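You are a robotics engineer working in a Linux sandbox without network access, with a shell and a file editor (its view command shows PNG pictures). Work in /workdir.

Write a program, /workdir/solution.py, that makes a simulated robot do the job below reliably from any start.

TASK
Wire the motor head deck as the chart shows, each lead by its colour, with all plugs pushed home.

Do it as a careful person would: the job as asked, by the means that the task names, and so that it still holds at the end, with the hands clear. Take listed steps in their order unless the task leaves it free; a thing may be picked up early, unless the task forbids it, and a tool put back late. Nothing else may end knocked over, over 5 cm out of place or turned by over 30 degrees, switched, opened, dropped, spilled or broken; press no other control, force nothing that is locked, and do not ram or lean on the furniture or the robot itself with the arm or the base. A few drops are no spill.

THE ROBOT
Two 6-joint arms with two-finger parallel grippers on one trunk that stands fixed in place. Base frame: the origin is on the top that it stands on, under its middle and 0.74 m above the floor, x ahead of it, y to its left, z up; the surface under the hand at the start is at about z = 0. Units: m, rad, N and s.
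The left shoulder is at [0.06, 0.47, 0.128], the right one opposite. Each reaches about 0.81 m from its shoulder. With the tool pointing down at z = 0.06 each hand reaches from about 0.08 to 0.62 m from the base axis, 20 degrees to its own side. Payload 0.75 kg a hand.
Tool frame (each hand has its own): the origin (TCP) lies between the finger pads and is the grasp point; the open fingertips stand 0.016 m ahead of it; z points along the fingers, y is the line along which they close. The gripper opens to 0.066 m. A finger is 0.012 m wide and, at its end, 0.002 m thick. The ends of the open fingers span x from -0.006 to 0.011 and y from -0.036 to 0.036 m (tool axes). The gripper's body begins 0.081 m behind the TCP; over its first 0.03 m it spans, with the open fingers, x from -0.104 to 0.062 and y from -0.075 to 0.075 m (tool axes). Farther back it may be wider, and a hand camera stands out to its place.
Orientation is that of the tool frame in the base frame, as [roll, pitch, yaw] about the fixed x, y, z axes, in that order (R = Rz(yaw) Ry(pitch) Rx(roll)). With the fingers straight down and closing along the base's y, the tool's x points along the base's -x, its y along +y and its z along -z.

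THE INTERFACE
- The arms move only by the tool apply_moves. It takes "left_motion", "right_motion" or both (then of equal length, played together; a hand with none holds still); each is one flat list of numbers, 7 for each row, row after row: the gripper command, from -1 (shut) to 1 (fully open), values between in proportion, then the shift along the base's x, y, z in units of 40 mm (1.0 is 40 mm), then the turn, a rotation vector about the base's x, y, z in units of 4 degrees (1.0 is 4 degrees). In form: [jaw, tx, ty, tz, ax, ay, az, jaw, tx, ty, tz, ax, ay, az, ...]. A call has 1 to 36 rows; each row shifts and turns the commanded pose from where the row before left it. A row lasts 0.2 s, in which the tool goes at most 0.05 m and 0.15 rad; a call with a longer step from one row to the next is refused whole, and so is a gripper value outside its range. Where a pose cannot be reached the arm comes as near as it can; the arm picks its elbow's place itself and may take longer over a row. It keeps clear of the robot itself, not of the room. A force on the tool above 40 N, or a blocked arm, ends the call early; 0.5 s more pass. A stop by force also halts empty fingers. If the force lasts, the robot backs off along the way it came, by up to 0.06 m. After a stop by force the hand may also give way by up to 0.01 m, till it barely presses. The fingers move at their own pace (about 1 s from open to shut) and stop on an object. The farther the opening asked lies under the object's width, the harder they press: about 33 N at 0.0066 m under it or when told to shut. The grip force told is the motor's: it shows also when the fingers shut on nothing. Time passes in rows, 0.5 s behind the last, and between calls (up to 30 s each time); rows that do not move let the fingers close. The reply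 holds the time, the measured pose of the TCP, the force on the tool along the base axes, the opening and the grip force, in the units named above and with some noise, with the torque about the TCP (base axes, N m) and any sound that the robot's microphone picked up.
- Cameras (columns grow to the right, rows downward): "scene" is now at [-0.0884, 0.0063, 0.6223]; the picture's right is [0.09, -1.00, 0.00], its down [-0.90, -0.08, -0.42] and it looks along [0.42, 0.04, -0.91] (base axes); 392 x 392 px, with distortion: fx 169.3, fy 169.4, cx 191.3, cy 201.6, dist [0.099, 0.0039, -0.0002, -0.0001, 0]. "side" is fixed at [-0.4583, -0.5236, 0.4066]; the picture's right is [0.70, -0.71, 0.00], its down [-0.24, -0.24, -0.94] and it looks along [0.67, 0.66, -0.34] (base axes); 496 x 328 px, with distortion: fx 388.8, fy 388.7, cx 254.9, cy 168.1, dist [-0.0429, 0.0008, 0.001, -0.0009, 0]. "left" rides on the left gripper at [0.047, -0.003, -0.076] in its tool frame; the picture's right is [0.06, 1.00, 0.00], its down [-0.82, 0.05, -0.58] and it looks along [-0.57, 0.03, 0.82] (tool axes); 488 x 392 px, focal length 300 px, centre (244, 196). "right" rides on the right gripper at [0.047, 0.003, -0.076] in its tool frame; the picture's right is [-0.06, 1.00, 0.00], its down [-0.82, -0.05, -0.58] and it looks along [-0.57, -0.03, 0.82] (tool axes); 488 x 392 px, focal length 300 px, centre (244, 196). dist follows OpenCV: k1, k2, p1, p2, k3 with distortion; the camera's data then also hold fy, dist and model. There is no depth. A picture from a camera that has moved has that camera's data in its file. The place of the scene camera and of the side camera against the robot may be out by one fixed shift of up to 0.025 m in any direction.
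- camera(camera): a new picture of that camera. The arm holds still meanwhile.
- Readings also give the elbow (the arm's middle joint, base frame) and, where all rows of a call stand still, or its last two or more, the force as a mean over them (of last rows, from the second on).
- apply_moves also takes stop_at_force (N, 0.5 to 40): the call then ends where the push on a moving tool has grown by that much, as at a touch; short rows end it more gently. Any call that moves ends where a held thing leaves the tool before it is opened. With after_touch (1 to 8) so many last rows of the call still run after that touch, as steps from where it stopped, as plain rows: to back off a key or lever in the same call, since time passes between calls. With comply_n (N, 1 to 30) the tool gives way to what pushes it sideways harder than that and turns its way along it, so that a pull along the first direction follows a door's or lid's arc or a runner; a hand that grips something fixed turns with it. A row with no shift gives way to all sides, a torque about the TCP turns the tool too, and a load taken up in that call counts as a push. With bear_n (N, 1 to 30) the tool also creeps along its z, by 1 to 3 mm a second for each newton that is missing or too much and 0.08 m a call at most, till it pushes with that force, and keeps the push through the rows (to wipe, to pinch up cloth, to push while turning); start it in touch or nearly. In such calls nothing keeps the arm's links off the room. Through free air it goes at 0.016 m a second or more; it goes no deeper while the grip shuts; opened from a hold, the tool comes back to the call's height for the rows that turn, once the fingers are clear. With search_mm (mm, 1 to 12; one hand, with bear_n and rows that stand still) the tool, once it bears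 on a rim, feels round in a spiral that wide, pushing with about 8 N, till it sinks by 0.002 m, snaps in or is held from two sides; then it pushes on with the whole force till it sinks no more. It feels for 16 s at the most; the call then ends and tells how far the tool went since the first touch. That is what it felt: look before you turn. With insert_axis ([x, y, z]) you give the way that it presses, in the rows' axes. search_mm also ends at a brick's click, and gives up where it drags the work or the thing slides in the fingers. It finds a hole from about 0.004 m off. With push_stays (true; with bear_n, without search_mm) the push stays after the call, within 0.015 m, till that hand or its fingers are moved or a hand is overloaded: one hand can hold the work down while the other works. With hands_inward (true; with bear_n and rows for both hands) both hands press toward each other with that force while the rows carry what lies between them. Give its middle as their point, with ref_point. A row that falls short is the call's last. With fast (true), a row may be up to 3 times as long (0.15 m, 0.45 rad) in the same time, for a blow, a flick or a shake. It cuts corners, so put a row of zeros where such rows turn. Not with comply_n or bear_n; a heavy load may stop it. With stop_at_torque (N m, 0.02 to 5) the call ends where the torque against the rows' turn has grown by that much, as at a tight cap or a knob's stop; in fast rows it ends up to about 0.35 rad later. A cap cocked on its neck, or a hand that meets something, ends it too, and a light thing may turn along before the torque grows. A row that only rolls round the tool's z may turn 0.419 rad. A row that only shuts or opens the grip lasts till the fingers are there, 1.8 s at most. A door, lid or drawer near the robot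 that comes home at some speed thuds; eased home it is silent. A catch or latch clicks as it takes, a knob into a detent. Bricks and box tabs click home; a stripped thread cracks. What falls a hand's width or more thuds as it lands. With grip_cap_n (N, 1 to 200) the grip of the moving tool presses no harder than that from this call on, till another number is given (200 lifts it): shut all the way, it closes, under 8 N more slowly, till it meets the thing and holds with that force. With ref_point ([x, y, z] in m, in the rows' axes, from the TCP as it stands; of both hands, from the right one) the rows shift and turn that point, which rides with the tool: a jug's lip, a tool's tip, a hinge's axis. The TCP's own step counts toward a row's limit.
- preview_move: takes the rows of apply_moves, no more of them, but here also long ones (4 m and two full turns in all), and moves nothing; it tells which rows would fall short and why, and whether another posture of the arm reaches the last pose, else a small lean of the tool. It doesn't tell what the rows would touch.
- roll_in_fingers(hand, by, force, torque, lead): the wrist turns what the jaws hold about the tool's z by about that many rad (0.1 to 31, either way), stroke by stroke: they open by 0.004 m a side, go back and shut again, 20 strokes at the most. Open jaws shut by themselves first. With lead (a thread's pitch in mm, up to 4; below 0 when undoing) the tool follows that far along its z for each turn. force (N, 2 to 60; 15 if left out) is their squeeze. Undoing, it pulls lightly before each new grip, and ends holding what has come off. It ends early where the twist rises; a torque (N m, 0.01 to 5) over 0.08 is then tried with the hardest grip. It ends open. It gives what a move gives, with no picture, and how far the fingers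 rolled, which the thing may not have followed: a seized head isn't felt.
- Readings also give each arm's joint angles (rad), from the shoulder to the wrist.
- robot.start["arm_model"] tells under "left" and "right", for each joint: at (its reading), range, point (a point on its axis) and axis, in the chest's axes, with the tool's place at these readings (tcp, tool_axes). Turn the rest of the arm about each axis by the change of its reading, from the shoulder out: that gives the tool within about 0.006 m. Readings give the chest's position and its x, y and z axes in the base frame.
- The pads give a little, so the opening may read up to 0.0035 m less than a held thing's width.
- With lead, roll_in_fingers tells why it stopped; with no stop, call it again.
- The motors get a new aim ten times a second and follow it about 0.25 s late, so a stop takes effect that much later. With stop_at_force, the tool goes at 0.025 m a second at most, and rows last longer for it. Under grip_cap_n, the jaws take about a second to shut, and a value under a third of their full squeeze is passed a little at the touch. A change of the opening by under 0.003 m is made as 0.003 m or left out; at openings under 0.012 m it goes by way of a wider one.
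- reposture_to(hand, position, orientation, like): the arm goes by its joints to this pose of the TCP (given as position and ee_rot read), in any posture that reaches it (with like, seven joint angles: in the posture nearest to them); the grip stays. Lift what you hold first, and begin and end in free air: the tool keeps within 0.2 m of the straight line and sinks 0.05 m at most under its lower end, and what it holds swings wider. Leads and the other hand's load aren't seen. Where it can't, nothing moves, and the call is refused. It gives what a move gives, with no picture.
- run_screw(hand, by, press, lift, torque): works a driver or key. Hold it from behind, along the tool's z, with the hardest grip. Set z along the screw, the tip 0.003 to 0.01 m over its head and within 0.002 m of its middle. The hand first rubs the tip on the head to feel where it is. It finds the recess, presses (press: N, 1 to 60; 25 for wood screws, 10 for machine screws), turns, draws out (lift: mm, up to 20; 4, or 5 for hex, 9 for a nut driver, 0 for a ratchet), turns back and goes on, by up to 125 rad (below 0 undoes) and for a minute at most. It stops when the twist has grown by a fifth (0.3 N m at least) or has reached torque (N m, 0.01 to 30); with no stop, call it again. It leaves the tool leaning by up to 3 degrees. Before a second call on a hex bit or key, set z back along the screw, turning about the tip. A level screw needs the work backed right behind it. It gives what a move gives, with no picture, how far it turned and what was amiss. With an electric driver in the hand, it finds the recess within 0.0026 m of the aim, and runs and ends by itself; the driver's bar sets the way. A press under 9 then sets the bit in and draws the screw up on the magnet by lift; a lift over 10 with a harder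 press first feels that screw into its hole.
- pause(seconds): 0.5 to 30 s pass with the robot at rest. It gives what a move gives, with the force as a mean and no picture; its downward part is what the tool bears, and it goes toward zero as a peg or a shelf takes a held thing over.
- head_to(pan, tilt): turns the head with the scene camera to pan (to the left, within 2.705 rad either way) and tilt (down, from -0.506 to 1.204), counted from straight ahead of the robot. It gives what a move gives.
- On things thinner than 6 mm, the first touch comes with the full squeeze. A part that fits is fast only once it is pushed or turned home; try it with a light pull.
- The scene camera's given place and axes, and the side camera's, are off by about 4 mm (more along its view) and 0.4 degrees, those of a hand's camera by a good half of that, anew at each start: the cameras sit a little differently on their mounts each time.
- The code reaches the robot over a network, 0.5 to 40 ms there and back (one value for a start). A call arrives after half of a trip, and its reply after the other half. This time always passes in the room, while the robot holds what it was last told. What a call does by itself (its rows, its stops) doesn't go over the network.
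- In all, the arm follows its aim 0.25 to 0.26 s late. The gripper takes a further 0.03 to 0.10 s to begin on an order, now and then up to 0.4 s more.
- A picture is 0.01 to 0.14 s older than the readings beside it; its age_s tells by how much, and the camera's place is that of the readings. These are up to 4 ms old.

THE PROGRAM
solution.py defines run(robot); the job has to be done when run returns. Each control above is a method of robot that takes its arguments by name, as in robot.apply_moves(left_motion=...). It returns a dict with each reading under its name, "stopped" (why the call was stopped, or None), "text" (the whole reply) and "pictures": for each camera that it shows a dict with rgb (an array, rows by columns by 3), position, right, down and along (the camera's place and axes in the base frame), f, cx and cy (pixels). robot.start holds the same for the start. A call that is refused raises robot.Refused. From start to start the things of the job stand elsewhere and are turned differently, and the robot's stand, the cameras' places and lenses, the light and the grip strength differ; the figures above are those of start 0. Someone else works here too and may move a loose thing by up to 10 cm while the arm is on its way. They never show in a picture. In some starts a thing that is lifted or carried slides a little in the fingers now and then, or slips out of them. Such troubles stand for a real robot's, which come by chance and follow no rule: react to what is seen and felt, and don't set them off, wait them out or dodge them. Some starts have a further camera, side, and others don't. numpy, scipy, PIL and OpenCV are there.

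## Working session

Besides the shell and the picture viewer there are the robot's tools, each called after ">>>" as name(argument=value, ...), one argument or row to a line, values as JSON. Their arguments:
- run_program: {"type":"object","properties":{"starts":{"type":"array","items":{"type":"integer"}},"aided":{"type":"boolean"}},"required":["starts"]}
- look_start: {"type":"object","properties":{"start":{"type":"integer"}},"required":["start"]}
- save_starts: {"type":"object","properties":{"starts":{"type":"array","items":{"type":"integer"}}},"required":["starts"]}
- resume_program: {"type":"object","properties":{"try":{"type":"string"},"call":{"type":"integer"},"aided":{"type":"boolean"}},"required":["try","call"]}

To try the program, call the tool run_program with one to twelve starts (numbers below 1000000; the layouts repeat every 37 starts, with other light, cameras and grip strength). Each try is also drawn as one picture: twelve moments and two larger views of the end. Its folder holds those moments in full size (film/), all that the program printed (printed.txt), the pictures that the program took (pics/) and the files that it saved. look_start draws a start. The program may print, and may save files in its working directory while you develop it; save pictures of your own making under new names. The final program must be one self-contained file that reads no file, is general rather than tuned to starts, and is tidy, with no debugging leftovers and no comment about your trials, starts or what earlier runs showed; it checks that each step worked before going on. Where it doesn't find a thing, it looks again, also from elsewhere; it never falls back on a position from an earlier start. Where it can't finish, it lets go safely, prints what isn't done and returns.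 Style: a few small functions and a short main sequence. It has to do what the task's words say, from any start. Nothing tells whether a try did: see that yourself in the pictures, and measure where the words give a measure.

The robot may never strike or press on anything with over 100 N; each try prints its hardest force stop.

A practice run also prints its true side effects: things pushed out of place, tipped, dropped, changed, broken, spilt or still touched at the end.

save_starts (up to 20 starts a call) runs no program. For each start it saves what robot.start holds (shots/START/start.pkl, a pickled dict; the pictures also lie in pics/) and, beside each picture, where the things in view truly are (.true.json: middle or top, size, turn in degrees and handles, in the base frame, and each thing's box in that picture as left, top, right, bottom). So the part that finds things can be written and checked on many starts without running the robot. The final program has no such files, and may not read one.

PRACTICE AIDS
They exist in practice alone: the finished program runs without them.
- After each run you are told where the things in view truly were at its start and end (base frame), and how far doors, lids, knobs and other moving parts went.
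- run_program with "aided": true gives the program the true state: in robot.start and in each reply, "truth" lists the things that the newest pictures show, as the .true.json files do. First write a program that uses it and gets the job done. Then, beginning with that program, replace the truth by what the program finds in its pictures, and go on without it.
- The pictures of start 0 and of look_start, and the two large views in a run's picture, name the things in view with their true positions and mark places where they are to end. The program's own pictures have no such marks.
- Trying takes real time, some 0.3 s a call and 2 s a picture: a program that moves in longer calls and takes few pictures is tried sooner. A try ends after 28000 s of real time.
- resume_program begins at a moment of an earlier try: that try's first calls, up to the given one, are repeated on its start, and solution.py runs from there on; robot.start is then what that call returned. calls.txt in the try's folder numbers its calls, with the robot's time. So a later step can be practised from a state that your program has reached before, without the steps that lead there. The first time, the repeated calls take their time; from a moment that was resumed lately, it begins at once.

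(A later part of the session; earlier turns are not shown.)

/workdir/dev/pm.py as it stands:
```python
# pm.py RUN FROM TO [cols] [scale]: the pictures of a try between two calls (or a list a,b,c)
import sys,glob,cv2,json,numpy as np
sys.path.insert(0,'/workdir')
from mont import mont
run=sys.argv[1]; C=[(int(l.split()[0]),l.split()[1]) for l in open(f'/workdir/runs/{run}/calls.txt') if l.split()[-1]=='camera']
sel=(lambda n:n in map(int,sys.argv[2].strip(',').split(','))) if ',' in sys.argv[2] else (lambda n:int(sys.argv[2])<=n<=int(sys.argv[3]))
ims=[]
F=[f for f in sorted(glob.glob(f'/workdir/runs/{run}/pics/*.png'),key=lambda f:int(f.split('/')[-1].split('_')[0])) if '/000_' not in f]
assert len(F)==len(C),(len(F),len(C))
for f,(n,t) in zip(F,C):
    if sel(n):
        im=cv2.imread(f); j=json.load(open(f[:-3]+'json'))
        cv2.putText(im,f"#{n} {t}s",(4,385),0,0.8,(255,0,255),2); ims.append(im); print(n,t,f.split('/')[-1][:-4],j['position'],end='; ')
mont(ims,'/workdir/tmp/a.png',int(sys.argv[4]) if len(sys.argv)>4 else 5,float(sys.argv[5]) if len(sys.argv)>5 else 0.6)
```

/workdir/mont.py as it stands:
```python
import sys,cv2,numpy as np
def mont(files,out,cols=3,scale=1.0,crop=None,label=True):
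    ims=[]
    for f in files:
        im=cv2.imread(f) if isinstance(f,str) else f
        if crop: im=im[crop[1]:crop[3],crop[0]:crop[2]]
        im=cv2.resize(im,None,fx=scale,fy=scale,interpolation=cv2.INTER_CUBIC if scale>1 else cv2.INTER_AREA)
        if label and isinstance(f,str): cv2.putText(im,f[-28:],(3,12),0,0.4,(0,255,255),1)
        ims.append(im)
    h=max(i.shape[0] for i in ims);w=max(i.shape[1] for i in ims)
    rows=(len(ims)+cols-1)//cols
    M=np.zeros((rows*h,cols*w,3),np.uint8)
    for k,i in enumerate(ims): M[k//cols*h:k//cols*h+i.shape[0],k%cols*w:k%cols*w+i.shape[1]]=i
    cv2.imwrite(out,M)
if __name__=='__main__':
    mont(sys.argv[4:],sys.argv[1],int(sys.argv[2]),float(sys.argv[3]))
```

```bash
cd /workdir && ls src; sed -n 640,1322p solution.py
```

```text
a_kin.py
b_arm.py
c_deck.py
d_cal.py
d_room.py
e_see.py
e_t_chart.py
f_pick.py
g_plug.py
h_job.py
        self.like = dict(zip(TINTS, np.minimum(1.3 * likes, 1) * (likes == likes.max(0)) * self.shown * before_chart))
        self.middle = view.on_level([view.centre], THICK / 2)[0]

    def at(self, image, pose, along, across, cell=MM):
        return sample(image, self.view.project(carry(pose, flat_grid(along, across, cell))))

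    def clutter(self, pose, along, across, but=None):
        """How much of this patch is covered, but for the lead of that colour; what the picture does not show counts a little."""
        free = self.bare if but is None else self.bare + cv2.dilate(self.like[but], np.ones((5, 5)))
        return np.where(self.at(self.shown, pose, along, across) > 0.5, self.at(free, pose, along, across) < 0.2, 0.1).mean()

    def match(self, colour, shape, length, centre, reach, headings, cell):
        """Scores and poses of the shape wherever it fits near the centre, the best first."""
        x, y, _ = np.moveaxis(flat_grid(length, 0.012, cell), 2, 0)
        mask, found = np.clip((np.interp(x, *shape) - abs(y)) / cell + 0.5, 0, 1).astype("f4"), []
        for heading in headings:
            pose = frame(turn(heading * Z), centre)
            patch = self.at(self.like[colour], pose, reach + length, reach + 0.012, cell)
            grain = (np.indices(patch.shape).sum(0) % 2 * 0.16).astype("f4")
            scores = cv2.matchTemplate(patch + grain, mask, cv2.TM_CCOEFF_NORMED)
            peaks = (scores > 0.5) & (scores == cv2.dilate(scores, np.ones((9, 9))))
            found += [(score, pose @ frame(origin=middle)) for score, middle in zip(scores[peaks], flat_grid(reach, reach, cell)[peaks])]
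        return sorted((fit for fit in found if self.at(self.shown, fit[1], 0.016, 0.008, 0.008).all()), key=lambda fit: -fit[0])

    def plugs(self, colour, centre=None, reach=0.21):
        """The score and the pose, with x toward the pin, of each plug of this colour that lies near the centre."""
        plugs, centre = [], self.middle if centre is None else centre
        for _, pose in self.match(colour, PLUG_SHAPE, 0.03, centre, reach, np.arange(24) * 15 * DEG, 1.5 * MM):
            if len(plugs) < 4 and all(np.any(abs(carry(np.linalg.inv(other), pose[:3, 3])) > [0.025, 0.009, 1]) for _, other in plugs):
                headings = heading_of(pose) + np.arange(-10, 11, 2) * DEG
                plugs += self.match(colour, PLUG_SHAPE, 0.03, pose[:3, 3], 3 * MM, np.r_[headings, headings + np.pi], 0.5 * MM)[:1]
        return [plug for plug in plugs if plug[0] > 0.68]

    def cords(self, colour, centre=None, reach=0.21):
        """The same for straight stretches of its cord."""
        centre = (self.middle if centre is None else centre) * [1, 1, 0] + 2 * MM * Z
        return self.match(colour, CORD_SHAPE, 0.015, centre, reach, np.arange(24) * 15 * DEG, MM)


def see_hole(view, place):
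    """How clearly the picture shows a socket's hole near this place, and where."""
    radius = np.linalg.norm(flat_grid(3 * MM, 3 * MM, 0.2 * MM), axis=2) / MM
    ring = np.interp(radius, [1.7, 2.3, 2.8, 3.1], [-1, 1, 1, 0]).astype("f4")
    patch = sample(np.log(view.rgb.min(2).astype("f4") + 30), view.project(place + flat_grid(7 * MM, 7 * MM, 0.2 * MM)))
    scores = np.nan_to_num(cv2.matchTemplate(patch, ring, cv2.TM_CCOEFF_NORMED, mask=(radius < 3).astype("f4")), posinf=0)
    return scores.max(), place + flat_grid(4 * MM, 4 * MM, 0.2 * MM).reshape(-1, 3)[scores.argmax()]


def held_pose(slant, tilt=0.0):
    """Pose in the tool's axes of a well-gripped plug's tip, x along the plug, when it slants from the fingers toward the camera."""
    axes = turn(tilt * X) @ turn((slant - np.pi / 2) * Y) @ np.diag([1, -1, -1])
    return frame(axes, PAD + axes[:, 0] * GRIP)


def slant_of(held):
    return np.arctan2(held[0, 0], held[2, 0])


def held_outline(on_edge):
    """Weighted points on the silhouette of a plug held by its faces or its edges, measured from its tip: right, left, upper and lower."""
    def line(start, end, count, weight):
        return np.c_[np.linspace(start, end, count) * MM, np.full(count, weight / count)]

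    half, flank, outer, inner, heel = (6.6, 1, 3.1, 4.7, -2.3) if on_edge else (5.4, 4, 5.2, 5.2, -3.5)
    right, left = (np.r_[line((-15.5, half * s, flank), (-17.5, half * s, flank), 3, 0.4),
                         line((-6, 1.65 * s, 0), (-2, 1.65 * s, 0), 3, 0.6),
                         line((-42, 3.2 * s, 0), (-46.3, 2.5 * s, 0), 5, 0.7)] for s in (-1, 1))
    upper = np.r_[line((-14.3, -4, outer), (-14.3, -2.4, inner), 3, 0.75), line((-14.3, 4, outer), (-14.3, 2.4, inner), 3, 0.75),
                  line((-0.3, -0.5, 1.2), (-0.3, 0.5, 1.2), 3, 1.2)]
    lower = np.r_[line((-38.3, -4.8, heel), (-38.3, 4.8, heel), 2, 0.8), line((-46.8, -2.1, -1.3), (-46.8, 2.1, -1.3), 2, 0.6)]
    return right, left, upper, lower


def silhouette_maps(views):
    """How clearly each pixel has an edge with bare bench to its right, left, above and below, in the pictures that show most bench."""
    seen = np.array([tints(view.rgb) for view in views])
    bare = likeness(seen - bench_tint(seen[:, 30:115, 190:300]), ROUGHLY_BARE)
    barest = cv2.GaussianBlur(bare.transpose(1, 2, 0), (0, 0), 1).argmax(2)
    share = cv2.GaussianBlur(np.eye(len(views), dtype="f4")[barest], (0, 0), 1.5).transpose(2, 0, 1)
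    smooth, maps = cv2.GaussianBlur(sum(view.rgb * part[..., None] for view, part in zip(views, share)), (0, 0), 0.7), []
    for right, down in ((1, 0), (-1, 0), (0, -1), (0, 1)):
        slope = np.linalg.norm(cv2.Sobel(smooth, -1, abs(right), abs(down), scale=0.125), axis=2)
        peak = cv2.dilate(slope, np.ones((1 + 6 * abs(down), 1 + 6 * abs(right))))
        maps.append(slope / (peak + 5) * np.roll((bare * share).sum(0), (-3 * down, -3 * right), (0, 1)))
    return maps


def see_held(views, camera, width):
    """How well a plug's silhouette fits between the fingers in these pictures, and its pose there."""
    def search(maps, near, usual, cell, reach):
        middle, axes = carry(near, -PIN * X), usual[:3, :3]
        ray = unit(middle - camera[:3, 3])
        steps = np.stack(np.meshgrid(*(np.arange(-n, n + 1) for n in reach)), -1).reshape(-1, 3) * cell * MM
        tips, facing = middle + steps @ [unit(np.cross(Y, ray)), Y, ray] + PIN * axes[:, 0], [1, 1, np.clip(4 * ray @ axes[:, 0], -1, 1)]
        score = sum(sample(edges, views[0].project(tips[:, None] + (part[:, :3] * facing) @ axes.T, camera)) @ part[:, 3]
                    for edges, part in zip(maps, outline))
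        score -= (((tips - usual[:3, 3]) @ axes / [0.01, 0.008, 0.006] + [0.15, 0, 0]) ** 2).sum(1)
        return score.max(), frame(axes, tips[score.argmax()])

    sharp, outline = silhouette_maps(views), held_outline(width > 0.011)
    soft = [cv2.GaussianBlur(edges, (0, 0), 1.3) * 1.5 for edges in sharp]
    rough = [search(soft, usual, usual, (0.7, 0.7, 2), (14, 4, 4)) for usual in map(held_pose, np.arange(4, 110, 5) * DEG)]
    rough.sort(key=lambda fit: -fit[0])
    score, held = max((search(sharp, held, held_pose(slant_of(held) + more * DEG, tilt * DEG), (0.25, 0.25, 0.8), (3, 3, 3))
                       for _, held in rough[:3] for more in (-3, -1.5, 0, 1.5, 3) for tilt in (-4, -2, 0, 2, 4)), key=lambda fit: fit[0])
    return score, shifted(held, MM * unit((camera - held)[:3, 3]))


def cord_at_foot(view, tool, held, socket):
    """Whether a cord of the held plug's colour or of a vivid one runs up to its foot, where pushing it home would pinch the cord."""
    def arcs(*radii):
        return middle + scale * np.multiply.outer(radii, np.c_[np.sin(angles), -np.cos(angles)])

    def crosses(cord, pixels):
        before_fingers = pixels[..., 1] < view.project(carry(tool, [0.006, 0, 0.018]))[1]
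        return cv2.erode((cord & before_fingers).astype("u1"), np.ones((1, 4)), borderValue=0).any(1).all()

    foot, seen, angles = carry(tool @ held, -PIN * X), tints(view.rgb) * np.array([1, 1, 0.35], "f4"), np.arange(-84, 85, 4) * DEG
    middle, scale = view.project(foot), view.focal * MM / np.linalg.norm(foot - view.pose[:3, 3])
    near, far, face = arcs(7, 8), arcs(8.5, 9.5, 10.5), middle + scale * (flat_grid(3, 2, 1) + 2 * Y)[..., :2]
    block, plug = (np.median(sample(seen, pixels), axis=(0, 1)) for pixels in (arcs(*range(7, 15)), face))
    own = np.linalg.norm(sample(seen, far) - plug, axis=2) < np.linalg.norm(sample(seen, far) - block, axis=2)
    foreign = [hue for name, hue in VIVID.items() if name != PAINTS.get(socket.split()[0]) and max(block @ hue, plug @ hue) < 0.7]
    return crosses(own, far) or any(crosses(sample(seen, near) @ hue > 1, near) for hue in foreign)


# ---------------------------------------------------------------- reading the chart

DOTS = 0.85 * np.array(list(SOCKETS.values())) * [1, 1, 0]
INKS = {"brown": (0.42, 0.23, 0.16), "black": (0.15, 0.15, 0.15), "blue": (0.16, 0.28, 0.63),
        "green": (0.2, 0.62, 0.24), "red": (0.73, 0.17, 0.16), "white": (0.95, 0.95, 0.95)}


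def find_diagram(view, deck, ink):
    """The pose of the chart's drawing of the deck, found by the dots on its sockets."""
    away = np.linalg.norm(flat_grid(0.11, 0.11, 2 * MM)[:, :, None] - DOTS, axis=3).min(2)
    dots = np.interp(away / MM, [3, 6, 9, 30, 31], [1, 0, -0.15, -0.1, 0]).astype("f4")
    found = []
    for behind, yaw in itertools.product(np.arange(0.15, 0.34, 0.01), np.arange(-24, 25, 3) * DEG):
        pose = frame(turn(yaw * Z) @ turn(-CHART_LEAN * Y), deck.middle + [behind, 0, CHART_HEIGHT])
        scores = cv2.matchTemplate(sample(ink, view.project(carry(pose, flat_grid(0.15, 0.31, 2 * MM)))), dots, cv2.TM_CCORR)
        found.append((scores.max(), pose @ frame(origin=flat_grid(0.04, 0.2, 2 * MM).reshape(-1, 3)[scores.argmax()])))
    return max(found, key=lambda fit: fit[0])[1]


def see_chart(view, deck):
    """The pose of the chart's drawing, and for each colour the sockets that it marks with it."""
    rgb = cv2.GaussianBlur(view.rgb.astype("f4") + 1, (0, 0), 0.8)
    relative = rgb / cv2.morphologyEx(rgb, cv2.MORPH_CLOSE, np.ones((25, 25)))
    ink = cv2.morphologyEx(1 - relative.min(2), cv2.MORPH_OPEN, np.ones((5, 5))) * free_part(view)
    pose, wiring = find_diagram(view, deck, ink), {colour: [] for colour in INKS}
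    pixels = view.project(carry(pose, DOTS))[None]
    for socket, dot, shown in zip(SOCKETS, sample(relative, pixels)[0], sample(free_part(view), pixels)[0]):
        colour = min(INKS, key=lambda colour: np.linalg.norm(dot - INKS[colour]))
        if shown and np.linalg.norm(dot - INKS[colour]) < 0.3:
            wiring[colour].append(socket)
    return pose, wiring


def read_chart(arms, deck):
    """Notes where the chart stands; gives, for each colour, the two sockets that it joins."""
    for arm in arms:
        make_way(arms, arm)
        middle = deck.middle + [0.26, 0.05, CHART_HEIGHT]
        for aside in (0, 0, 0.02, -0.02):
            eye = np.array([deck.middle[0] - 0.03, middle[1] + aside, 0.32])
            arm.move(looking_pose(arm, eye, middle + [0, aside, -0.05], np.pi))
            deck.chart, wiring = see_chart(arm.look(), deck)
            if all(len(sockets) == 2 for sockets in wiring.values()):
                return wiring
            middle = deck.chart[:3, 3]
    raise Trouble("the chart could not be read")


# ---------------------------------------------------------------- taking up a plug

class Lead:
    """A lead, the two sockets that it joins, and where it was seen last."""
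    SLACK = 0.16

    def __init__(self, colour, sockets, deck):
        self.colour, self.sockets, self.place, self.misses, self.snags = colour, sockets, None, 0, 0
        self.length = np.linalg.norm(deck.sockets[sockets[0]] - deck.sockets[sockets[1]]) + self.SLACK


def survey(arm, deck, place):
    """Looks down on the bench at that place, from as far back as keeps the hand off the chart."""
    arm.opening, place = OPEN, place * [1, 1, 0]
    for back in np.arange(0.03, 0.5, 0.02):
        pose = looking_pose(arm, place + [-back, 0, 0.28], place + 0.02 * X, np.pi)
        if deck.clears_chart(pose, 0.035):
            travel(arm, deck, pose, 0.17)
            return BenchView(arm.look(), deck)
    raise Trouble("no place to look from")


def search_places(deck, arm):
    """Places on this arm's side whose pictures together cover the bench."""
    near = deck.middle[1] * arm.side + 0.19
    places = (0.33, near), (0.1, near - 0.03), (0.12, 0.28), (0.27, 0.33), (0.28, 0.46), (0.42, 0.36)
    return [np.array([x, y * arm.side, 0]) for x, y in places]


def find_leads(arms, deck, leads):
    """Notes where each lead lies: at its clearest plug, or else at its clearest stretch of cord."""
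    benches = []
    for arm in arms:
        make_way(arms, arm)
        benches += [survey(arm, deck, place) for place in search_places(deck, arm)]
    for lead in leads:
        found = [fit for bench in benches for fit in bench.plugs(lead.colour)]
        found = found or [fit for bench in benches for fit in bench.cords(lead.colour)]
        if found:
            lead.place = carry(max(found, key=lambda fit: fit[0])[1], -0.03 * X)


def pick_pose(arm, deck, plug, leans=(30, 22, 15, 8, 0, -10)):
    """The hand's pose with its fingertips on the bench on both sides of the lying plug, or None."""
    fingertips = np.array([[x, y, 0.016] for x in (-0.006, 0.006) for y in (-0.013, 0.013)])
    for twist, lean in itertools.product((0, 7, -7, 14, -14), leans):
        pose = hand_pose(heading_of(plug) + twist * DEG, lean * DEG, carry(plug, (PIN + BODY / 2 - GRIP) * X), PAD)
        pose[2, 3] -= carry(pose, fingertips)[:, 2].min()
        free = not deck.covers(carry(pose, np.r_[fingertips, fingertips * [1.5, 1.2, 0]]), 2 * MM).any()
        high, low = shifted(pose, 0.15 * Z), shifted(pose, 0.07 * Z)
        if free and deck.suits(arm, pose, low) and arm.clears_itself(high, low, pose):
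            return pose


def crowding(bench, plug):
    """How much lies where the fingers would close on the plug, on its worse side."""
    return max(bench.clutter(plug @ frame(origin=[-0.007, y, 0]), 0.017, 0.003) for y in (-0.012, 0.012))


def find_loose(arm, deck, lead, benches, finder):
    """The pose of a plug or a stretch of cord that the hand can take, from the first of these pictures that shows one, or None."""
    for bench in benches:
        found = sorted(finder(bench, lead.colour)[:60], key=lambda fit: 2 * crowding(bench, fit[1]) - fit[0])
        for _, pose in found[lead.misses % 2:] + found[:1]:
            if crowding(bench, pose) < 0.45 + 0.1 * lead.misses and pick_pose(arm, deck, pose) is not None:
                return pose


def close_in(arm, deck, lead, thing, finder):
    """Looks at the lying thing from close by till the hand is right over it; gives its pose, the pose to grip it in, and its crowding."""
    pose = pick_pose(arm, deck, thing)
    for _ in range(3):
        if pose is None:
< truncated lines 258-376 >
...} hand's reach")
    wanted = min(slants[0] + 12 * DEG, np.mean(slants))
    return min(slants, key=lambda slant: abs(slant - wanted))


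def stand_up(arm, deck, socket, held, angles):
    """Turns the plug in the fingers till it can be stood on the socket; gives its pose in the hand."""
    slant = best_slant(arm, deck, socket)
    for attempt in range(4):
        firm = np.linalg.norm(held[:3, 3] - PAD) < GRIP + 0.0055
        if firm and 16 * DEG < slant_of(held) < slant + 8 * DEG and socket_poses(arm, deck, socket, held):
            return held
        if not slant < slant_of(held) < 87 * DEG or attempt == 3:
            raise Trouble("the plug does not sit in the fingers as needed")
        turn_upright(arm, deck, held, slant - attempt * 6 * DEG, angles[attempt % len(angles)])
        held = measure_held(arm, deck, angles[attempt % len(angles)])


# ---------------------------------------------------------------- carrying a plug to its socket

def gap(points, *line):
    """The least distance, seen from above, between the points and a line with corners."""
    along = np.concatenate([np.linspace(a, b, 40) for a, b in zip(line, line[1:])])
    return min((np.linalg.norm((along - point)[:, :2], axis=1).min() for point in points), default=1)


def crowds_mast(place):
    """How far a cord's loop at this place would reach into the room round the robot's mast."""
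    return max(MAST_RADIUS + 0.03 - np.linalg.norm(place[:2]), 0)


def choose_pose(arm, deck, socket, held, anchor, tried):
    """The hand's pose at the socket that keeps the fingers off other plugs, and the cord, up to its anchor, off the empty sockets."""
    def merit(pose):
        ahead = level(heading_of(pose))
        loop, again = place - 0.03 * ahead, sum(ahead @ level(heading_of(other)) > 0.8 for other in tried)
        cord_room = min(gap(empty, place, loop, anchor), 0.015) + 2 * min(gap([place], loop, anchor), 0.026)
        trailing = min(ahead @ level(bearing(place - anchor)), 0.5) * deck.covers(anchor)
        strain = (1 - ahead @ level(bearing(arm.shoulder - place))) ** 2
        room = 10 * deck.finger_room(pose, socket) + cord_room - 5 * crowds_mast(place - 0.05 * ahead)
        return room + 0.012 * (trailing - strain) - 0.04 * again

    place, empty = deck.sockets[socket], [other for name, other in deck.sockets.items() if name not in {*deck.filled, socket}]
    return max(socket_poses(arm, deck, socket, held), key=merit)


def raised_pose(arm, place, height, like):
    """The hand high over that place, tipped toward its shoulder, with its wrist rolled as in the other pose."""
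    for lower, lean in itertools.product((0, 0.03, 0.06), (30, 45, 60)):
        pose = hand_pose(bearing(arm.shoulder - place), -lean * DEG, np.r_[place[:2], height - lower], PAD)
        if arm.reaches(pose):
            return arm.tool(np.r_[arm.joints(pose)[:5], arm.joints(like)[5]])
    raise Trouble("the lead cannot be lifted high enough")


def lay_out(arm, deck, lead, pose, spot):
    """Lifts the lead till it hangs free, and lays its other plug down at the spot, pin outward, on the way to the pose."""
    outward, start = unit((spot - pose[:3, 3]) * [1, 1, 0]), arm.tool()[:3, 3]
    spot = spot + 0.04 * level(heading_of(pose))
    if deck.covers(start):
        arm.move(raised_pose(arm, start, lead.length + 0.11, pose), step=0.02)
    arm.move(raised_pose(arm, spot + 0.025 * outward, lead.length + 0.08, pose), step=0.025)
    arm.play(rest=5)
    check_grip(arm)
    arm.move(raised_pose(arm, spot + 0.025 * outward, lead.length + 0.025, pose),
             raised_pose(arm, spot - 0.04 * outward, lead.length - 0.03, pose), shifted(pose, 0.06 * Z + 0.015 * outward), step=0.02)


def carry_over(arm, deck, socket, held, pose, anchor):
    """Carries a lead's second plug past the first and on till the cord trails it, then back over its socket."""
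    def over(start, direction, *distances):
        stops = (shifted(pose, np.r_[(start + far * direction)[:2], 0.11] - place) for far in distances)
        return [stop for stop in stops if deck.suits(arm, stop) and not crowds_mast(carry(stop, held[:3, 3]))][:1]

    place, here, ahead = deck.sockets[socket], carry(arm.tool(), held[:3, 3]), level(heading_of(pose))
    onward = level(bearing(place - anchor))
    beyond = over(place, unit(onward + 0.3 * ahead), 0.075, 0.06, 0.045, 0.03)
    arm.move(shifted(arm.tool(), (0.1 - here[2]) * Z), *over(here, ahead, 0), *over(anchor, ahead, 0.07, 0.05, 0.03),
             *beyond, *beyond, shifted(pose, 0.06 * Z))


# ---------------------------------------------------------------- plugging in and out

def depth(arm, deck, socket, tip):
    return deck.sockets[socket][2] - carry(arm.tool(), tip)[2]


def sweep(arm, pose, *heights):
    """Lowers the plug over the socket to each height in turn, and leads it round there to push cords out from under it."""
    circle = [0 * X, *(0.013 * level(angle) for angle in np.linspace(0, 2.4 * np.pi, 13) + heading_of(pose)), 0 * X]
    arm.move(*(shifted(pose, height * Z + aside) for height in heights for aside in circle))


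def probe(arm, deck, socket, tip, pose):
    """Sets the pin down at the pose and leans on it lightly; tells whether it sinks in."""
    for height in (0.009, 0.006, 0.003):
        arm.move(shifted(pose, height * Z))
    arm.press([shifted(pose, -MM * Z)], 0 * Z, tip)
    for push in (7, 7, 8, 10, 12):
        before = depth(arm, deck, socket, tip)
        arm.press([arm.tool()], -push * Z, tip)
        if depth(arm, deck, socket, tip) > 0.005 or depth(arm, deck, socket, tip) < before + MM and arm.force[2] > 7.5:
            break
    return depth(arm, deck, socket, tip) > 0.004


def feel_for_socket(arm, deck, socket, held, pose, sweep_low):
    """Looks for the hole and probes there till the pin goes in; tells whether it did."""
    tip, place = held[:3, 3], deck.sockets[socket]
    sweep(arm, pose, 0.045, 0.034, 0.024)
    arm.move(shifted(pose, 0.014 * Z))
    check_grip(arm)
    clear, hole = see_hole(arm.look(), place)
    aim = (hole if clear > 0.6 else place) - place
    if sweep_low:
        sweep(arm, shifted(pose, aim), 0.014, 0.004)
    return any(probe(arm, deck, socket, tip, shifted(pose, aim + turn(heading_of(pose) * Z)[:, :2] @ aside * MM))
               for aside in ((0, 0), (0, 0), (-1.5, 0), (1.5, 0), (0, 1.3), (0, -1.3), (-3, 0), (3, 0), (0, 0)))


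def push_home(arm, deck, socket, tip):
    """Pushes straight down, harder and harder, till the plug has snapped in and is seated; tells whether it did."""
    home, push = shifted(arm.tool(), (depth(arm, deck, socket, tip) - PIN) * Z), -8 * Z
    for _ in range(9):
        enough = 20 if "snap" in arm.heard else 35
        if not arm.press([home], push, tip):
            break
        if arm.force[2] > enough or depth(arm, deck, socket, tip) > PIN + 0.006:
            break
        push = push + 0.5 * arm.force * [1, 1, 0] - min(7, 37 - arm.force[2]) * Z
    arm.press([arm.tool()], -2 * Z, tip)
    return "snap" in arm.heard


def clear_of(pose):
    """The way of the open fingers from a standing plug."""
    return shifted(pose, 0.025 * Z - 0.02 * pose[:3, 2]), shifted(pose, 0.06 * Z - 0.04 * pose[:3, 2])


def let_go(arm):
    arm.grip(0.02)
    arm.move(*clear_of(arm.tool()))


def pull_out(arm, deck, socket, tip):
    """Pulls the held plug straight up, harder and harder, till it is free."""
    start = arm.tool()
    for pull in range(4, 36, 7):
        if depth(arm, deck, socket, tip) > 0.005:
            arm.press([shifted(start, 0.004 * Z)], pull * Z, tip)
    arm.press([shifted(start, 0.035 * Z)], 0 * Z, tip, step=0.02)
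    arm.retrim()


def grip_standing(arm, deck, socket):
    """Grips the plug that stands in the socket; gives the place of its tip in the hand."""
    held, before = held_pose(best_slant(arm, deck, socket)), deck.filled[socket]
    poses = socket_poses(arm, deck, socket, held)
    pose = shifted(max(poses, key=lambda pose: 500 * deck.finger_room(pose, socket) + pose[:2, 0] @ before[:2, 0]), -PIN * Z)
    near, far = clear_of(pose)
    arm.opening = 0.021
    travel(arm, deck, far, 0.17)
    arm.settle(near, PAD)
    arm.press([pose], 0 * Z, PAD, step=0.01)
    arm.grip(0, 3)
    if not 0.0085 < arm.width < 0.013:
        let_go(arm)
        raise Trouble(f"the plug in {socket} could not be gripped")
    return carry(np.linalg.inv(arm.tool()), deck.sockets[socket] - PIN * Z) * [1, 0, 1]


def unplug(arm, deck, socket):
    """Takes a plug out of its socket again; one that will not come is pushed back home."""
    arm.heard = ""
    for _ in range(3):
        pull_out(arm, deck, socket, grip_standing(arm, deck, socket))
        if "pop" in arm.heard:
            del deck.filled[socket]
            return
        let_go(arm)
    push_home(arm, deck, socket, grip_standing(arm, deck, socket))
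    let_go(arm)
    raise Trouble(f"the plug did not come out of {socket}")


def plug_in(arm, deck, lead, socket, held, lane):
    """Brings the held plug into the socket and lets go of it once it is home."""
    first, tried = [deck.sockets[name] for name in lead.sockets if name in deck.filled], []
    for attempt in range(5):
        check_grip(arm)
        if attempt:
            held = measure_held(arm, deck, lane.angles[0])
        held = stand_up(arm, deck, socket, held, lane.angles)
        pose = choose_pose(arm, deck, socket, held, first[0] if first else lane.spot, tried)
        if first:
            carry_over(arm, deck, socket, held, pose, first[0])
        else:
            lay_out(arm, deck, lead, pose, lane.spot)
        lead.place, arm.heard = lane.spot, ""
        entered = feel_for_socket(arm, deck, socket, held, pose, sweep_low=attempt != 1)
        ready = entered and not (attempt < 4 and cord_at_foot(arm.look(), arm.tool(), held, socket))
        if ready and push_home(arm, deck, socket, held[:3, 3]):
            deck.filled[socket] = pose
            return let_go(arm)
        pull_out(arm, deck, socket, held[:3, 3])
        tried.append(pose)
    raise Trouble(f"the plug did not go into {socket}")


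def lay_down(arm, deck, spot):
    """Puts what the hand may hold on the bench at the spot, and lifts the hand."""
    if arm.opening == 0 and arm.width > 0.001:
        outward = unit(spot - deck.middle)
        pose = hand_pose(bearing(outward), 15 * DEG, spot - 0.02 * outward + 0.04 * Z)
        travel(arm, deck, pose, 0.14 if deck.covers(arm.tool()[:3, 3]) else 0.08)
    arm.grip(0.025)
    rise(arm, 0.15)


# ---------------------------------------------------------------- the job

def connect(arms, deck, lead):
    """Puts one more plug of this lead into a socket, or brings the lead to where that can be done."""
    arm = arms[int(lead.place[1] < deck.middle[1])]
    rim = deck.rim(100 * DEG * arm.side)
    near, far = sorted(lead.sockets, key=lambda name: (name not in deck.filled, np.linalg.norm(deck.sockets[name] - rim)))
    begun = near in deck.filled
    make_way(arms, arm)
    lane = Lane(arm, deck, lead, near)
    places = [lead.place, *sorted(search_places(deck, arm), key=lambda place: np.linalg.norm(place - lead.place))[:2 if begun else 6]]

    def benches():
        return itertools.chain([lane.bench], (survey(arm, deck, place) for place in places))

    plug = find_loose(arm, deck, lead, benches(), BenchView.plugs) if lead.misses % 4 < 3 else None
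    try:
        if plug is not None:
            lead.place = carry(plug, -0.03 * X)
            plug_in(arm, deck, lead, far if begun else near, take(arm, deck, lead, plug), lane)
        elif begun:
            unplug(arm, deck, near)
            plug_in(arm, deck, lead, near, measure_held(arm, deck, lane.angles[0]), lane)
        elif (cord := find_loose(arm, deck, lead, benches(), BenchView.cords)) is not None:
            shift_lead(arm, deck, lead, cord, lane.spot)
        else:
            lead.place = None
            find_leads(arms, deck, [lead])
            raise Trouble("it was not where it had been")
        lead.misses = lead.misses + 1 if plug is None else 0
    finally:
        lay_down(arm, deck, lane.spot)


def unfinished(deck, leads):
    return [lead for lead in leads if not set(lead.sockets) <= set(deck.filled)]


def wire(arms, deck, lead):
    """Works on one lead till both its plugs are home, a few tries at most; a lead that is caught somewhere is left alone."""
    for _ in range(9):
        try:
            if unfinished(deck, [lead]) and lead.place is not None and lead.snags < 3:
                connect(arms, deck, lead)
        except Trouble as trouble:
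            print(f"The {lead.colour} lead needs another try: {trouble}.")
            lead.misses += 1
            lead.snags += isinstance(trouble, Stopped)


def check_sockets(arms, deck):
    """Looks at the deck from four places; a socket whose hole shows twice has lost its plug."""
    holes = []
    for arm, back in itertools.product(arms, (0.06, 0.01)):
        make_way(arms, arm)
        arm.opening = OPEN
        travel(arm, deck, looking_pose(arm, deck.middle + [-back, 0.03 * arm.side, 0.28], deck.middle + [-0.03, 0, 0.04], np.pi), 0.2)
        view = arm.look()
        holes += [name for name, place in deck.sockets.items() if see_hole(view, place)[0] > 0.82]
    deck.filled = {name: pose for name, pose in deck.filled.items() if holes.count(name) < 2}


def in_order(deck, leads):
    """The side of the longest lead, whose cord will lie over most sockets, comes last; on each side, what lies in the way comes first."""
    def rank(lead):
        x, y, _ = deck.local(lead.place)
        return y * deck.local(max(leads, key=lambda other: other.length).place)[1] > 0, np.hypot(x / 2, abs(y) - DISC_RADIUS)

    return sorted(leads, key=rank)


def wire_deck(arms, deck, leads):
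    """Wires the leads, and comes back to any that is left."""
    for _ in range(3):
        try:
            find_leads(arms, deck, unfinished(deck, leads))
            for lead in in_order(deck, [lead for lead in unfinished(deck, leads) if lead.place is not None]):
                wire(arms, deck, lead)
            check_sockets(arms, deck)
            if not unfinished(deck, leads):
                return
        except Trouble as trouble:
            print(f"Looking again: {trouble}.")
    empty = [name for name in SOCKETS if name not in deck.filled]
    raise Trouble("no plug is home in " + ", ".join(empty) if empty else "the sockets could not be checked")


def run(robot):
    arms = [Arm(robot, "left", 1), Arm(robot, "right", -1)]
    try:
        make_way(arms)
        deck = Deck(calibrate(arms, find_deck(robot)))
        leads = [Lead(colour, sockets, deck) for colour, sockets in read_chart(arms, deck).items()]
        wire_deck(arms, deck, leads)
        print("Done: every plug has snapped home as the chart shows.")
    except (Trouble, robot.Refused) as trouble:
        print(f"Not done: {trouble}.")
    with contextlib.suppress(Trouble, robot.Refused):
        make_way(arms)
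```

```bash
cd /workdir && python3 dev/pm.py 053_start226 310 560 6 0.62; echo; sed -n 455,560p runs/053_start226/calls.txt | awk '{printf "%s:%s ", $1,$4}'
```

```text
310 449.4 348_right [0.1584, -0.261, 0.2777]; 312 450.7 350_right [0.1768, -0.2783, 0.2776]; 316 455.3 354_right [0.215, -0.3191, 0.1759]; 331 475.3 370_right [0.2038, -0.1834, 0.1509]; 333 476.3 372_right [0.228, -0.1946, 0.1482]; 338 494.1 377_right [0.1292, -0.0185, 0.148]; 346 505.3 386_right [0.1272, -0.0189, 0.1283]; 357 517.9 397_left [0.1651, 0.1694, 0.2912]; 359 520.0 399_left [0.0313, 0.1287, 0.2916]; 363 521.9 403_left [0.0412, 0.116, 0.1829]; 377 542.4 418_left [0.1334, 0.0831, 0.1485]; 379 543.4 420_left [0.1042, 0.0841, 0.1483]; 386 562.5 428_left [0.2141, 0.1146, 0.1402]; 393 572.8 435_left [0.2127, 0.1165, 0.121]; 401 582.8 443_left [0.1624, 0.1673, 0.2925]; 405 586.5 447_left [0.0727, 0.171, 0.1789]; 419 604.9 462_left [0.1347, 0.081, 0.1489]; 421 605.8 464_left [0.1041, 0.0853, 0.1493]; 427 625.8 470_left [0.149, 0.027, 0.1503]; 439 639.8 483_left [0.1489, 0.0276, 0.1298]; 443 645.4 487_left [0.1333, 0.0814, 0.1527]; 445 646.4 489_left [0.105, 0.085, 0.1455]; 451 666.5 496_left [0.148, 0.0277, 0.1517]; 457 670.1 502_left [0.1504, 0.027, 0.1309]; 461 675.8 506_left [0.1362, 0.0794, 0.1515]; 463 676.8 508_left [0.1023, 0.0841, 0.1477]; 469 696.7 514_left [0.1496, 0.0275, 0.1533]; 483 712.1 529_left [0.15, 0.0265, 0.1299]; 492 722.6 538_left [0.1641, 0.1652, 0.2934]; 494 724.7 540_left [0.0372, 0.2679, 0.2891]; 498 726.6 544_left [0.0437, 0.2683, 0.1832]; 510 744.1 557_left [0.135, 0.0817, 0.1493]; 512 745.1 559_left [0.106, 0.0866, 0.1488]; 519 765.1 566_left [0.2277, 0.0587, 0.1441]; 526 775.6 573_left [0.2297, 0.0597, 0.1223]; 535 786.7 583_left [0.1619, 0.1671, 0.293]; 539 790.0 587_left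 [0.0869, 0.1605, 0.1795]; 548 799.0 596_left [0.1655, 0.1678, 0.2918]; 552 801.9 600_left [0.077, 0.1705, 0.1779]; 
455:apply_moves 456:apply_moves 457:camera 458:apply_moves 459:apply_moves 460:apply_moves 461:camera 462:apply_moves 463:camera 464:apply_moves 465:apply_moves 466:apply_moves 467:apply_moves 468:apply_moves 469:camera 470:apply_moves 471:apply_moves 472:apply_moves 473:apply_moves 474:apply_moves 475:apply_moves 476:apply_moves 477:apply_moves 478:apply_moves 479:apply_moves 480:apply_moves 481:apply_moves 482:apply_moves 483:camera 484:apply_moves 485:apply_moves 486:apply_moves 487:apply_moves 488:apply_moves 489:apply_moves 490:apply_moves 491:apply_moves 492:camera 493:apply_moves 494:camera 495:preview_move 496:preview_move 497:apply_moves 498:camera 499:preview_move 500:apply_moves 501:apply_moves 502:apply_moves 503:apply_moves 504:apply_moves 505:apply_moves 506:apply_moves 507:apply_moves 508:apply_moves 509:apply_moves 510:camera 511:apply_moves 512:camera 513:apply_moves 514:apply_moves 515:apply_moves 516:apply_moves 517:apply_moves 518:apply_moves 519:camera 520:apply_moves 521:apply_moves 522:apply_moves 523:apply_moves 524:apply_moves 525:apply_moves 526:camera 527:apply_moves 528:apply_moves 529:apply_moves 530:apply_moves 531:apply_moves 532:apply_moves 533:apply_moves 534:apply_moves 535:camera 536:preview_move 537:preview_move 538:apply_moves 539:camera 540:preview_move 541:apply_moves 542:apply_moves 543:apply_moves 544:apply_moves 545:apply_moves 546:apply_moves 547:apply_moves 548:camera 549:preview_move 550:preview_move 551:apply_moves 552:camera 553:preview_move 554:apply_moves 555:apply_moves 556:apply_moves 557:apply_moves 558:apply_moves 559:apply_moves 560:apply_moves 
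```

View /workdir/tmp/a.png

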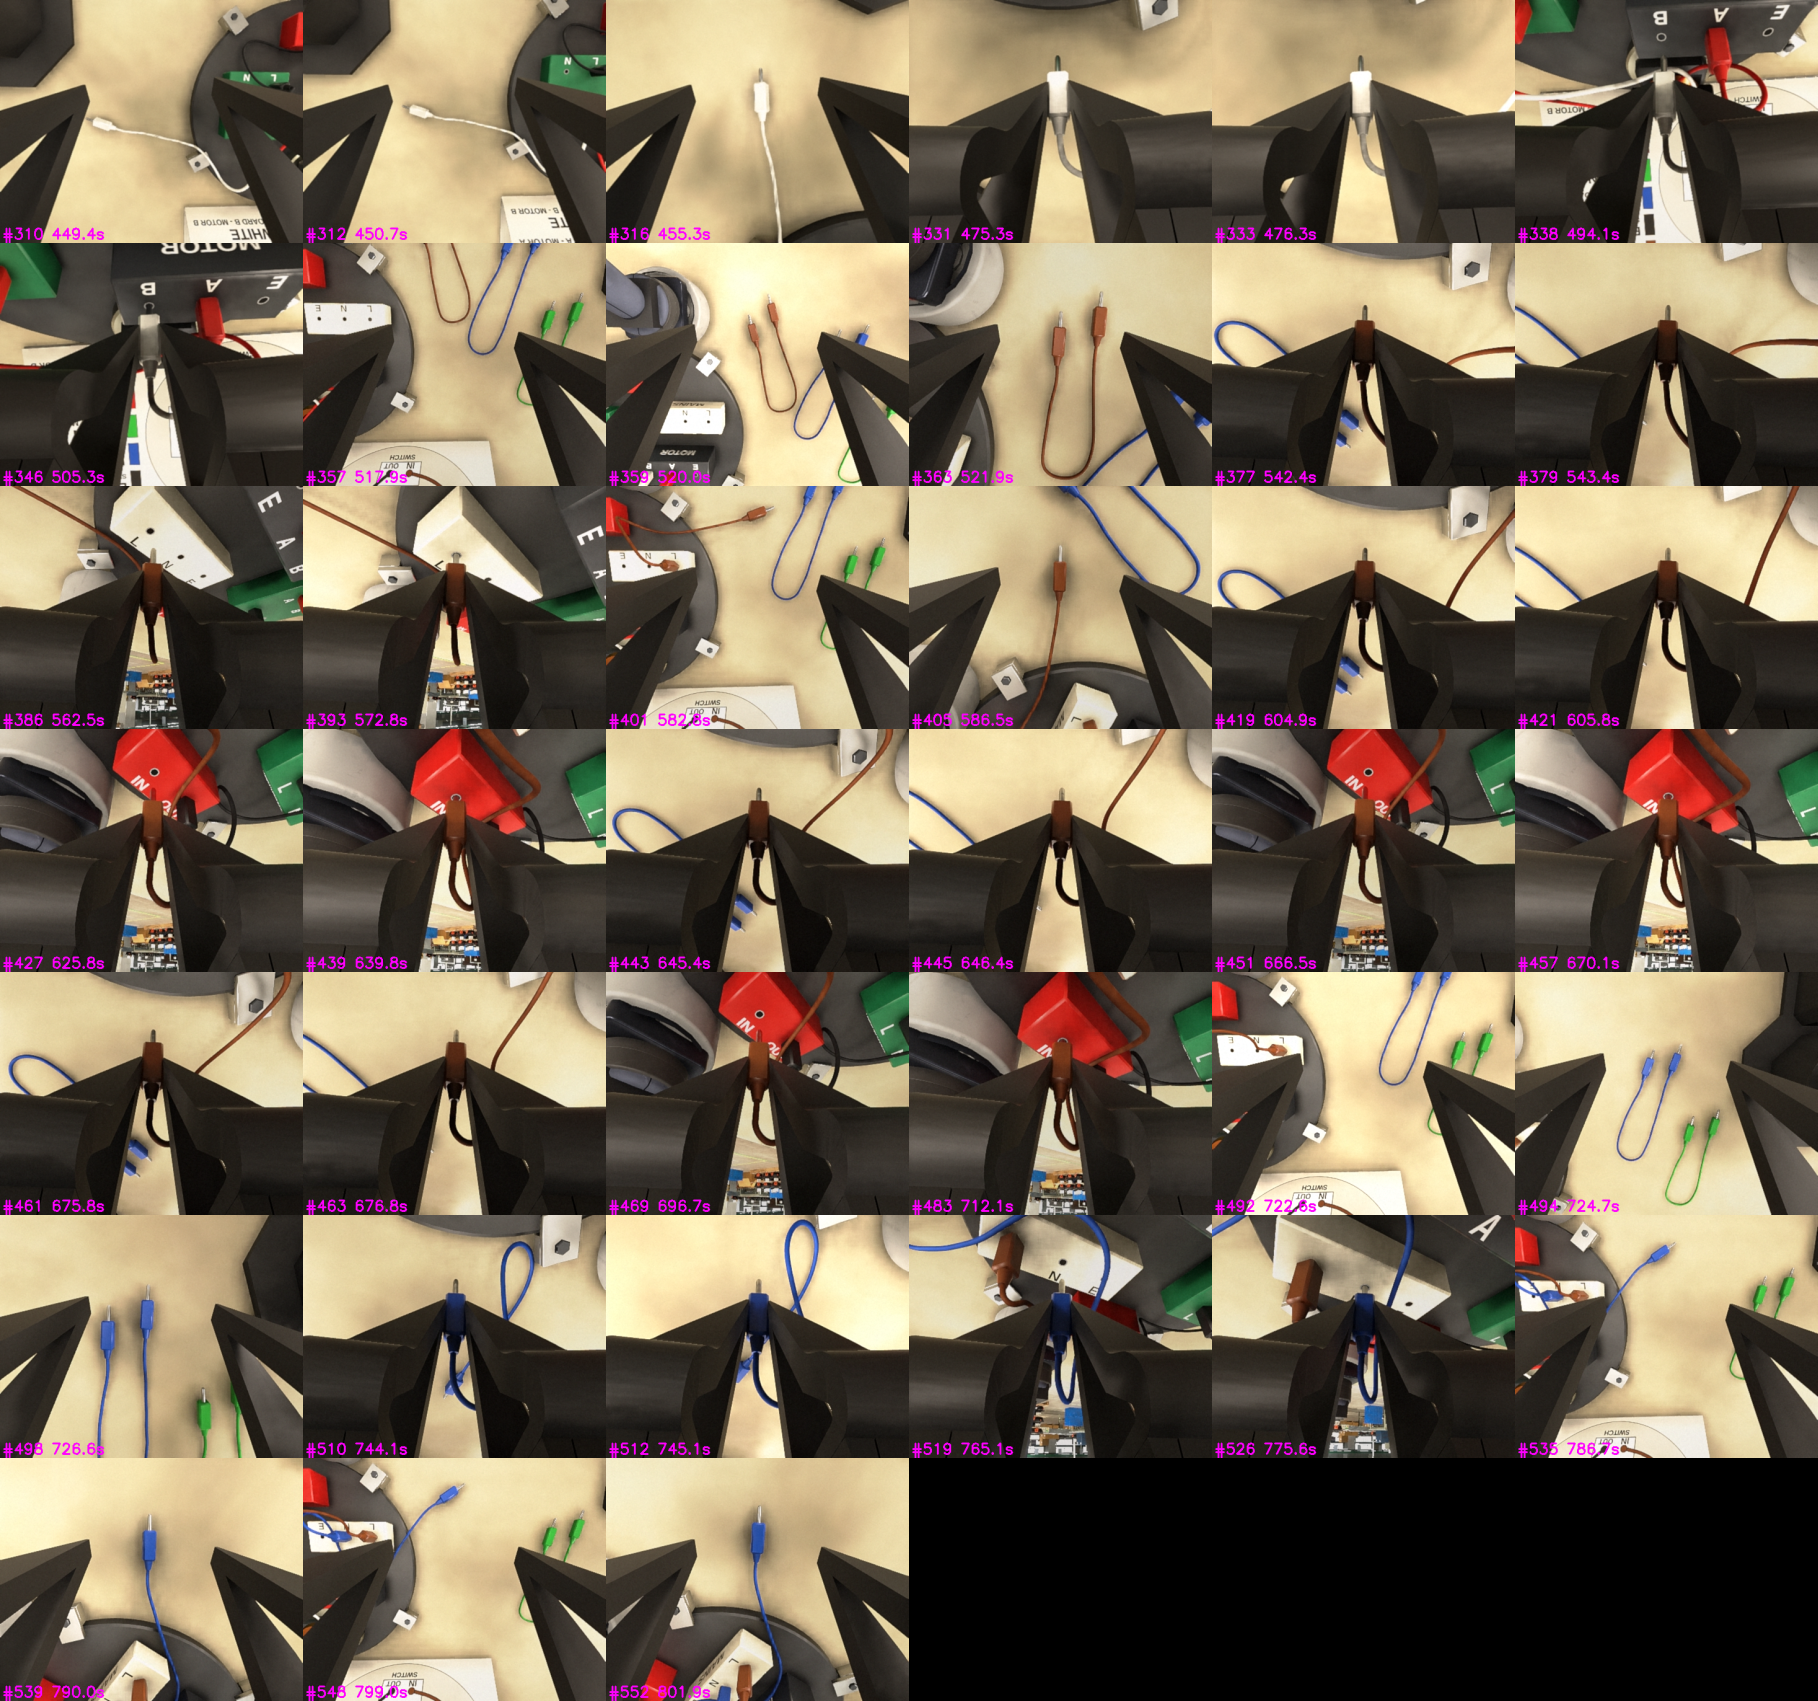

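```bash
cd /workdir && python3 dev/pm.py 053_start226 588,606,608,615,623,631,647,654,662,666,673,680,684,691,698,707 4 1.0
```

```text
588 860.4 637_left [0.1626, 0.1672, 0.2967]; 606 880.6 656_left [0.2302, 0.0894, 0.1542]; 608 881.6 658_left [0.2143, 0.1097, 0.1541]; 615 900.5 665_left [0.1438, 0.0597, 0.1579]; 623 911.5 673_left [0.1438, 0.0599, 0.1335]; 631 919.0 682_left [0.1659, 0.1664, 0.2911]; 647 938.2 698_left [0.2326, 0.0903, 0.1521]; 654 957.6 705_left [0.0883, 0.0529, 0.1324]; 662 968.5 714_left [0.0883, 0.0522, 0.112]; 666 976.2 718_left [0.2306, 0.09, 0.1557]; 673 995.6 725_left [0.0892, 0.0532, 0.1317]; 680 1000.0 732_left [0.0889, 0.0525, 0.1128]; 684 1007.5 736_left [0.2304, 0.0878, 0.1559]; 691 1027.2 744_left [0.1376, 0.0806, 0.1331]; 698 1037.6 751_left [0.1377, 0.0818, 0.1143]; 707 1049.5 760_left [0.1381, -0.0075, 0.2994]; Traceback (most recent call last):
  File "/workdir/dev/pm.py", line 14, in <module>
    mont(ims,'/workdir/tmp/a.png',int(sys.argv[4]) if len(sys.argv)>4 else 5,float(sys.argv[5]) if len(sys.argv)>5 else 0.6)
                                  ~~~^^^^^^^^^^^^^
ValueError: invalid literal for int() with base 10: '1.0'
```

View /workdir/tmp/a.png

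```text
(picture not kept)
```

```bash
cd /workdir && python3 dev/pm.py 053_start226 588,615,623,631,654,662,673,680,691,698,707,712 0 4 1.0
```

```text
588 860.4 637_left [0.1626, 0.1672, 0.2967]; 615 900.5 665_left [0.1438, 0.0597, 0.1579]; 623 911.5 673_left [0.1438, 0.0599, 0.1335]; 631 919.0 682_left [0.1659, 0.1664, 0.2911]; 654 957.6 705_left [0.0883, 0.0529, 0.1324]; 662 968.5 714_left [0.0883, 0.0522, 0.112]; 673 995.6 725_left [0.0892, 0.0532, 0.1317]; 680 1000.0 732_left [0.0889, 0.0525, 0.1128]; 691 1027.2 744_left [0.1376, 0.0806, 0.1331]; 698 1037.6 751_left [0.1377, 0.0818, 0.1143]; 707 1049.5 760_left [0.1381, -0.0075, 0.2994]; 712 1056.3 765_right [0.1271, -0.0815, 0.2725]; 
```

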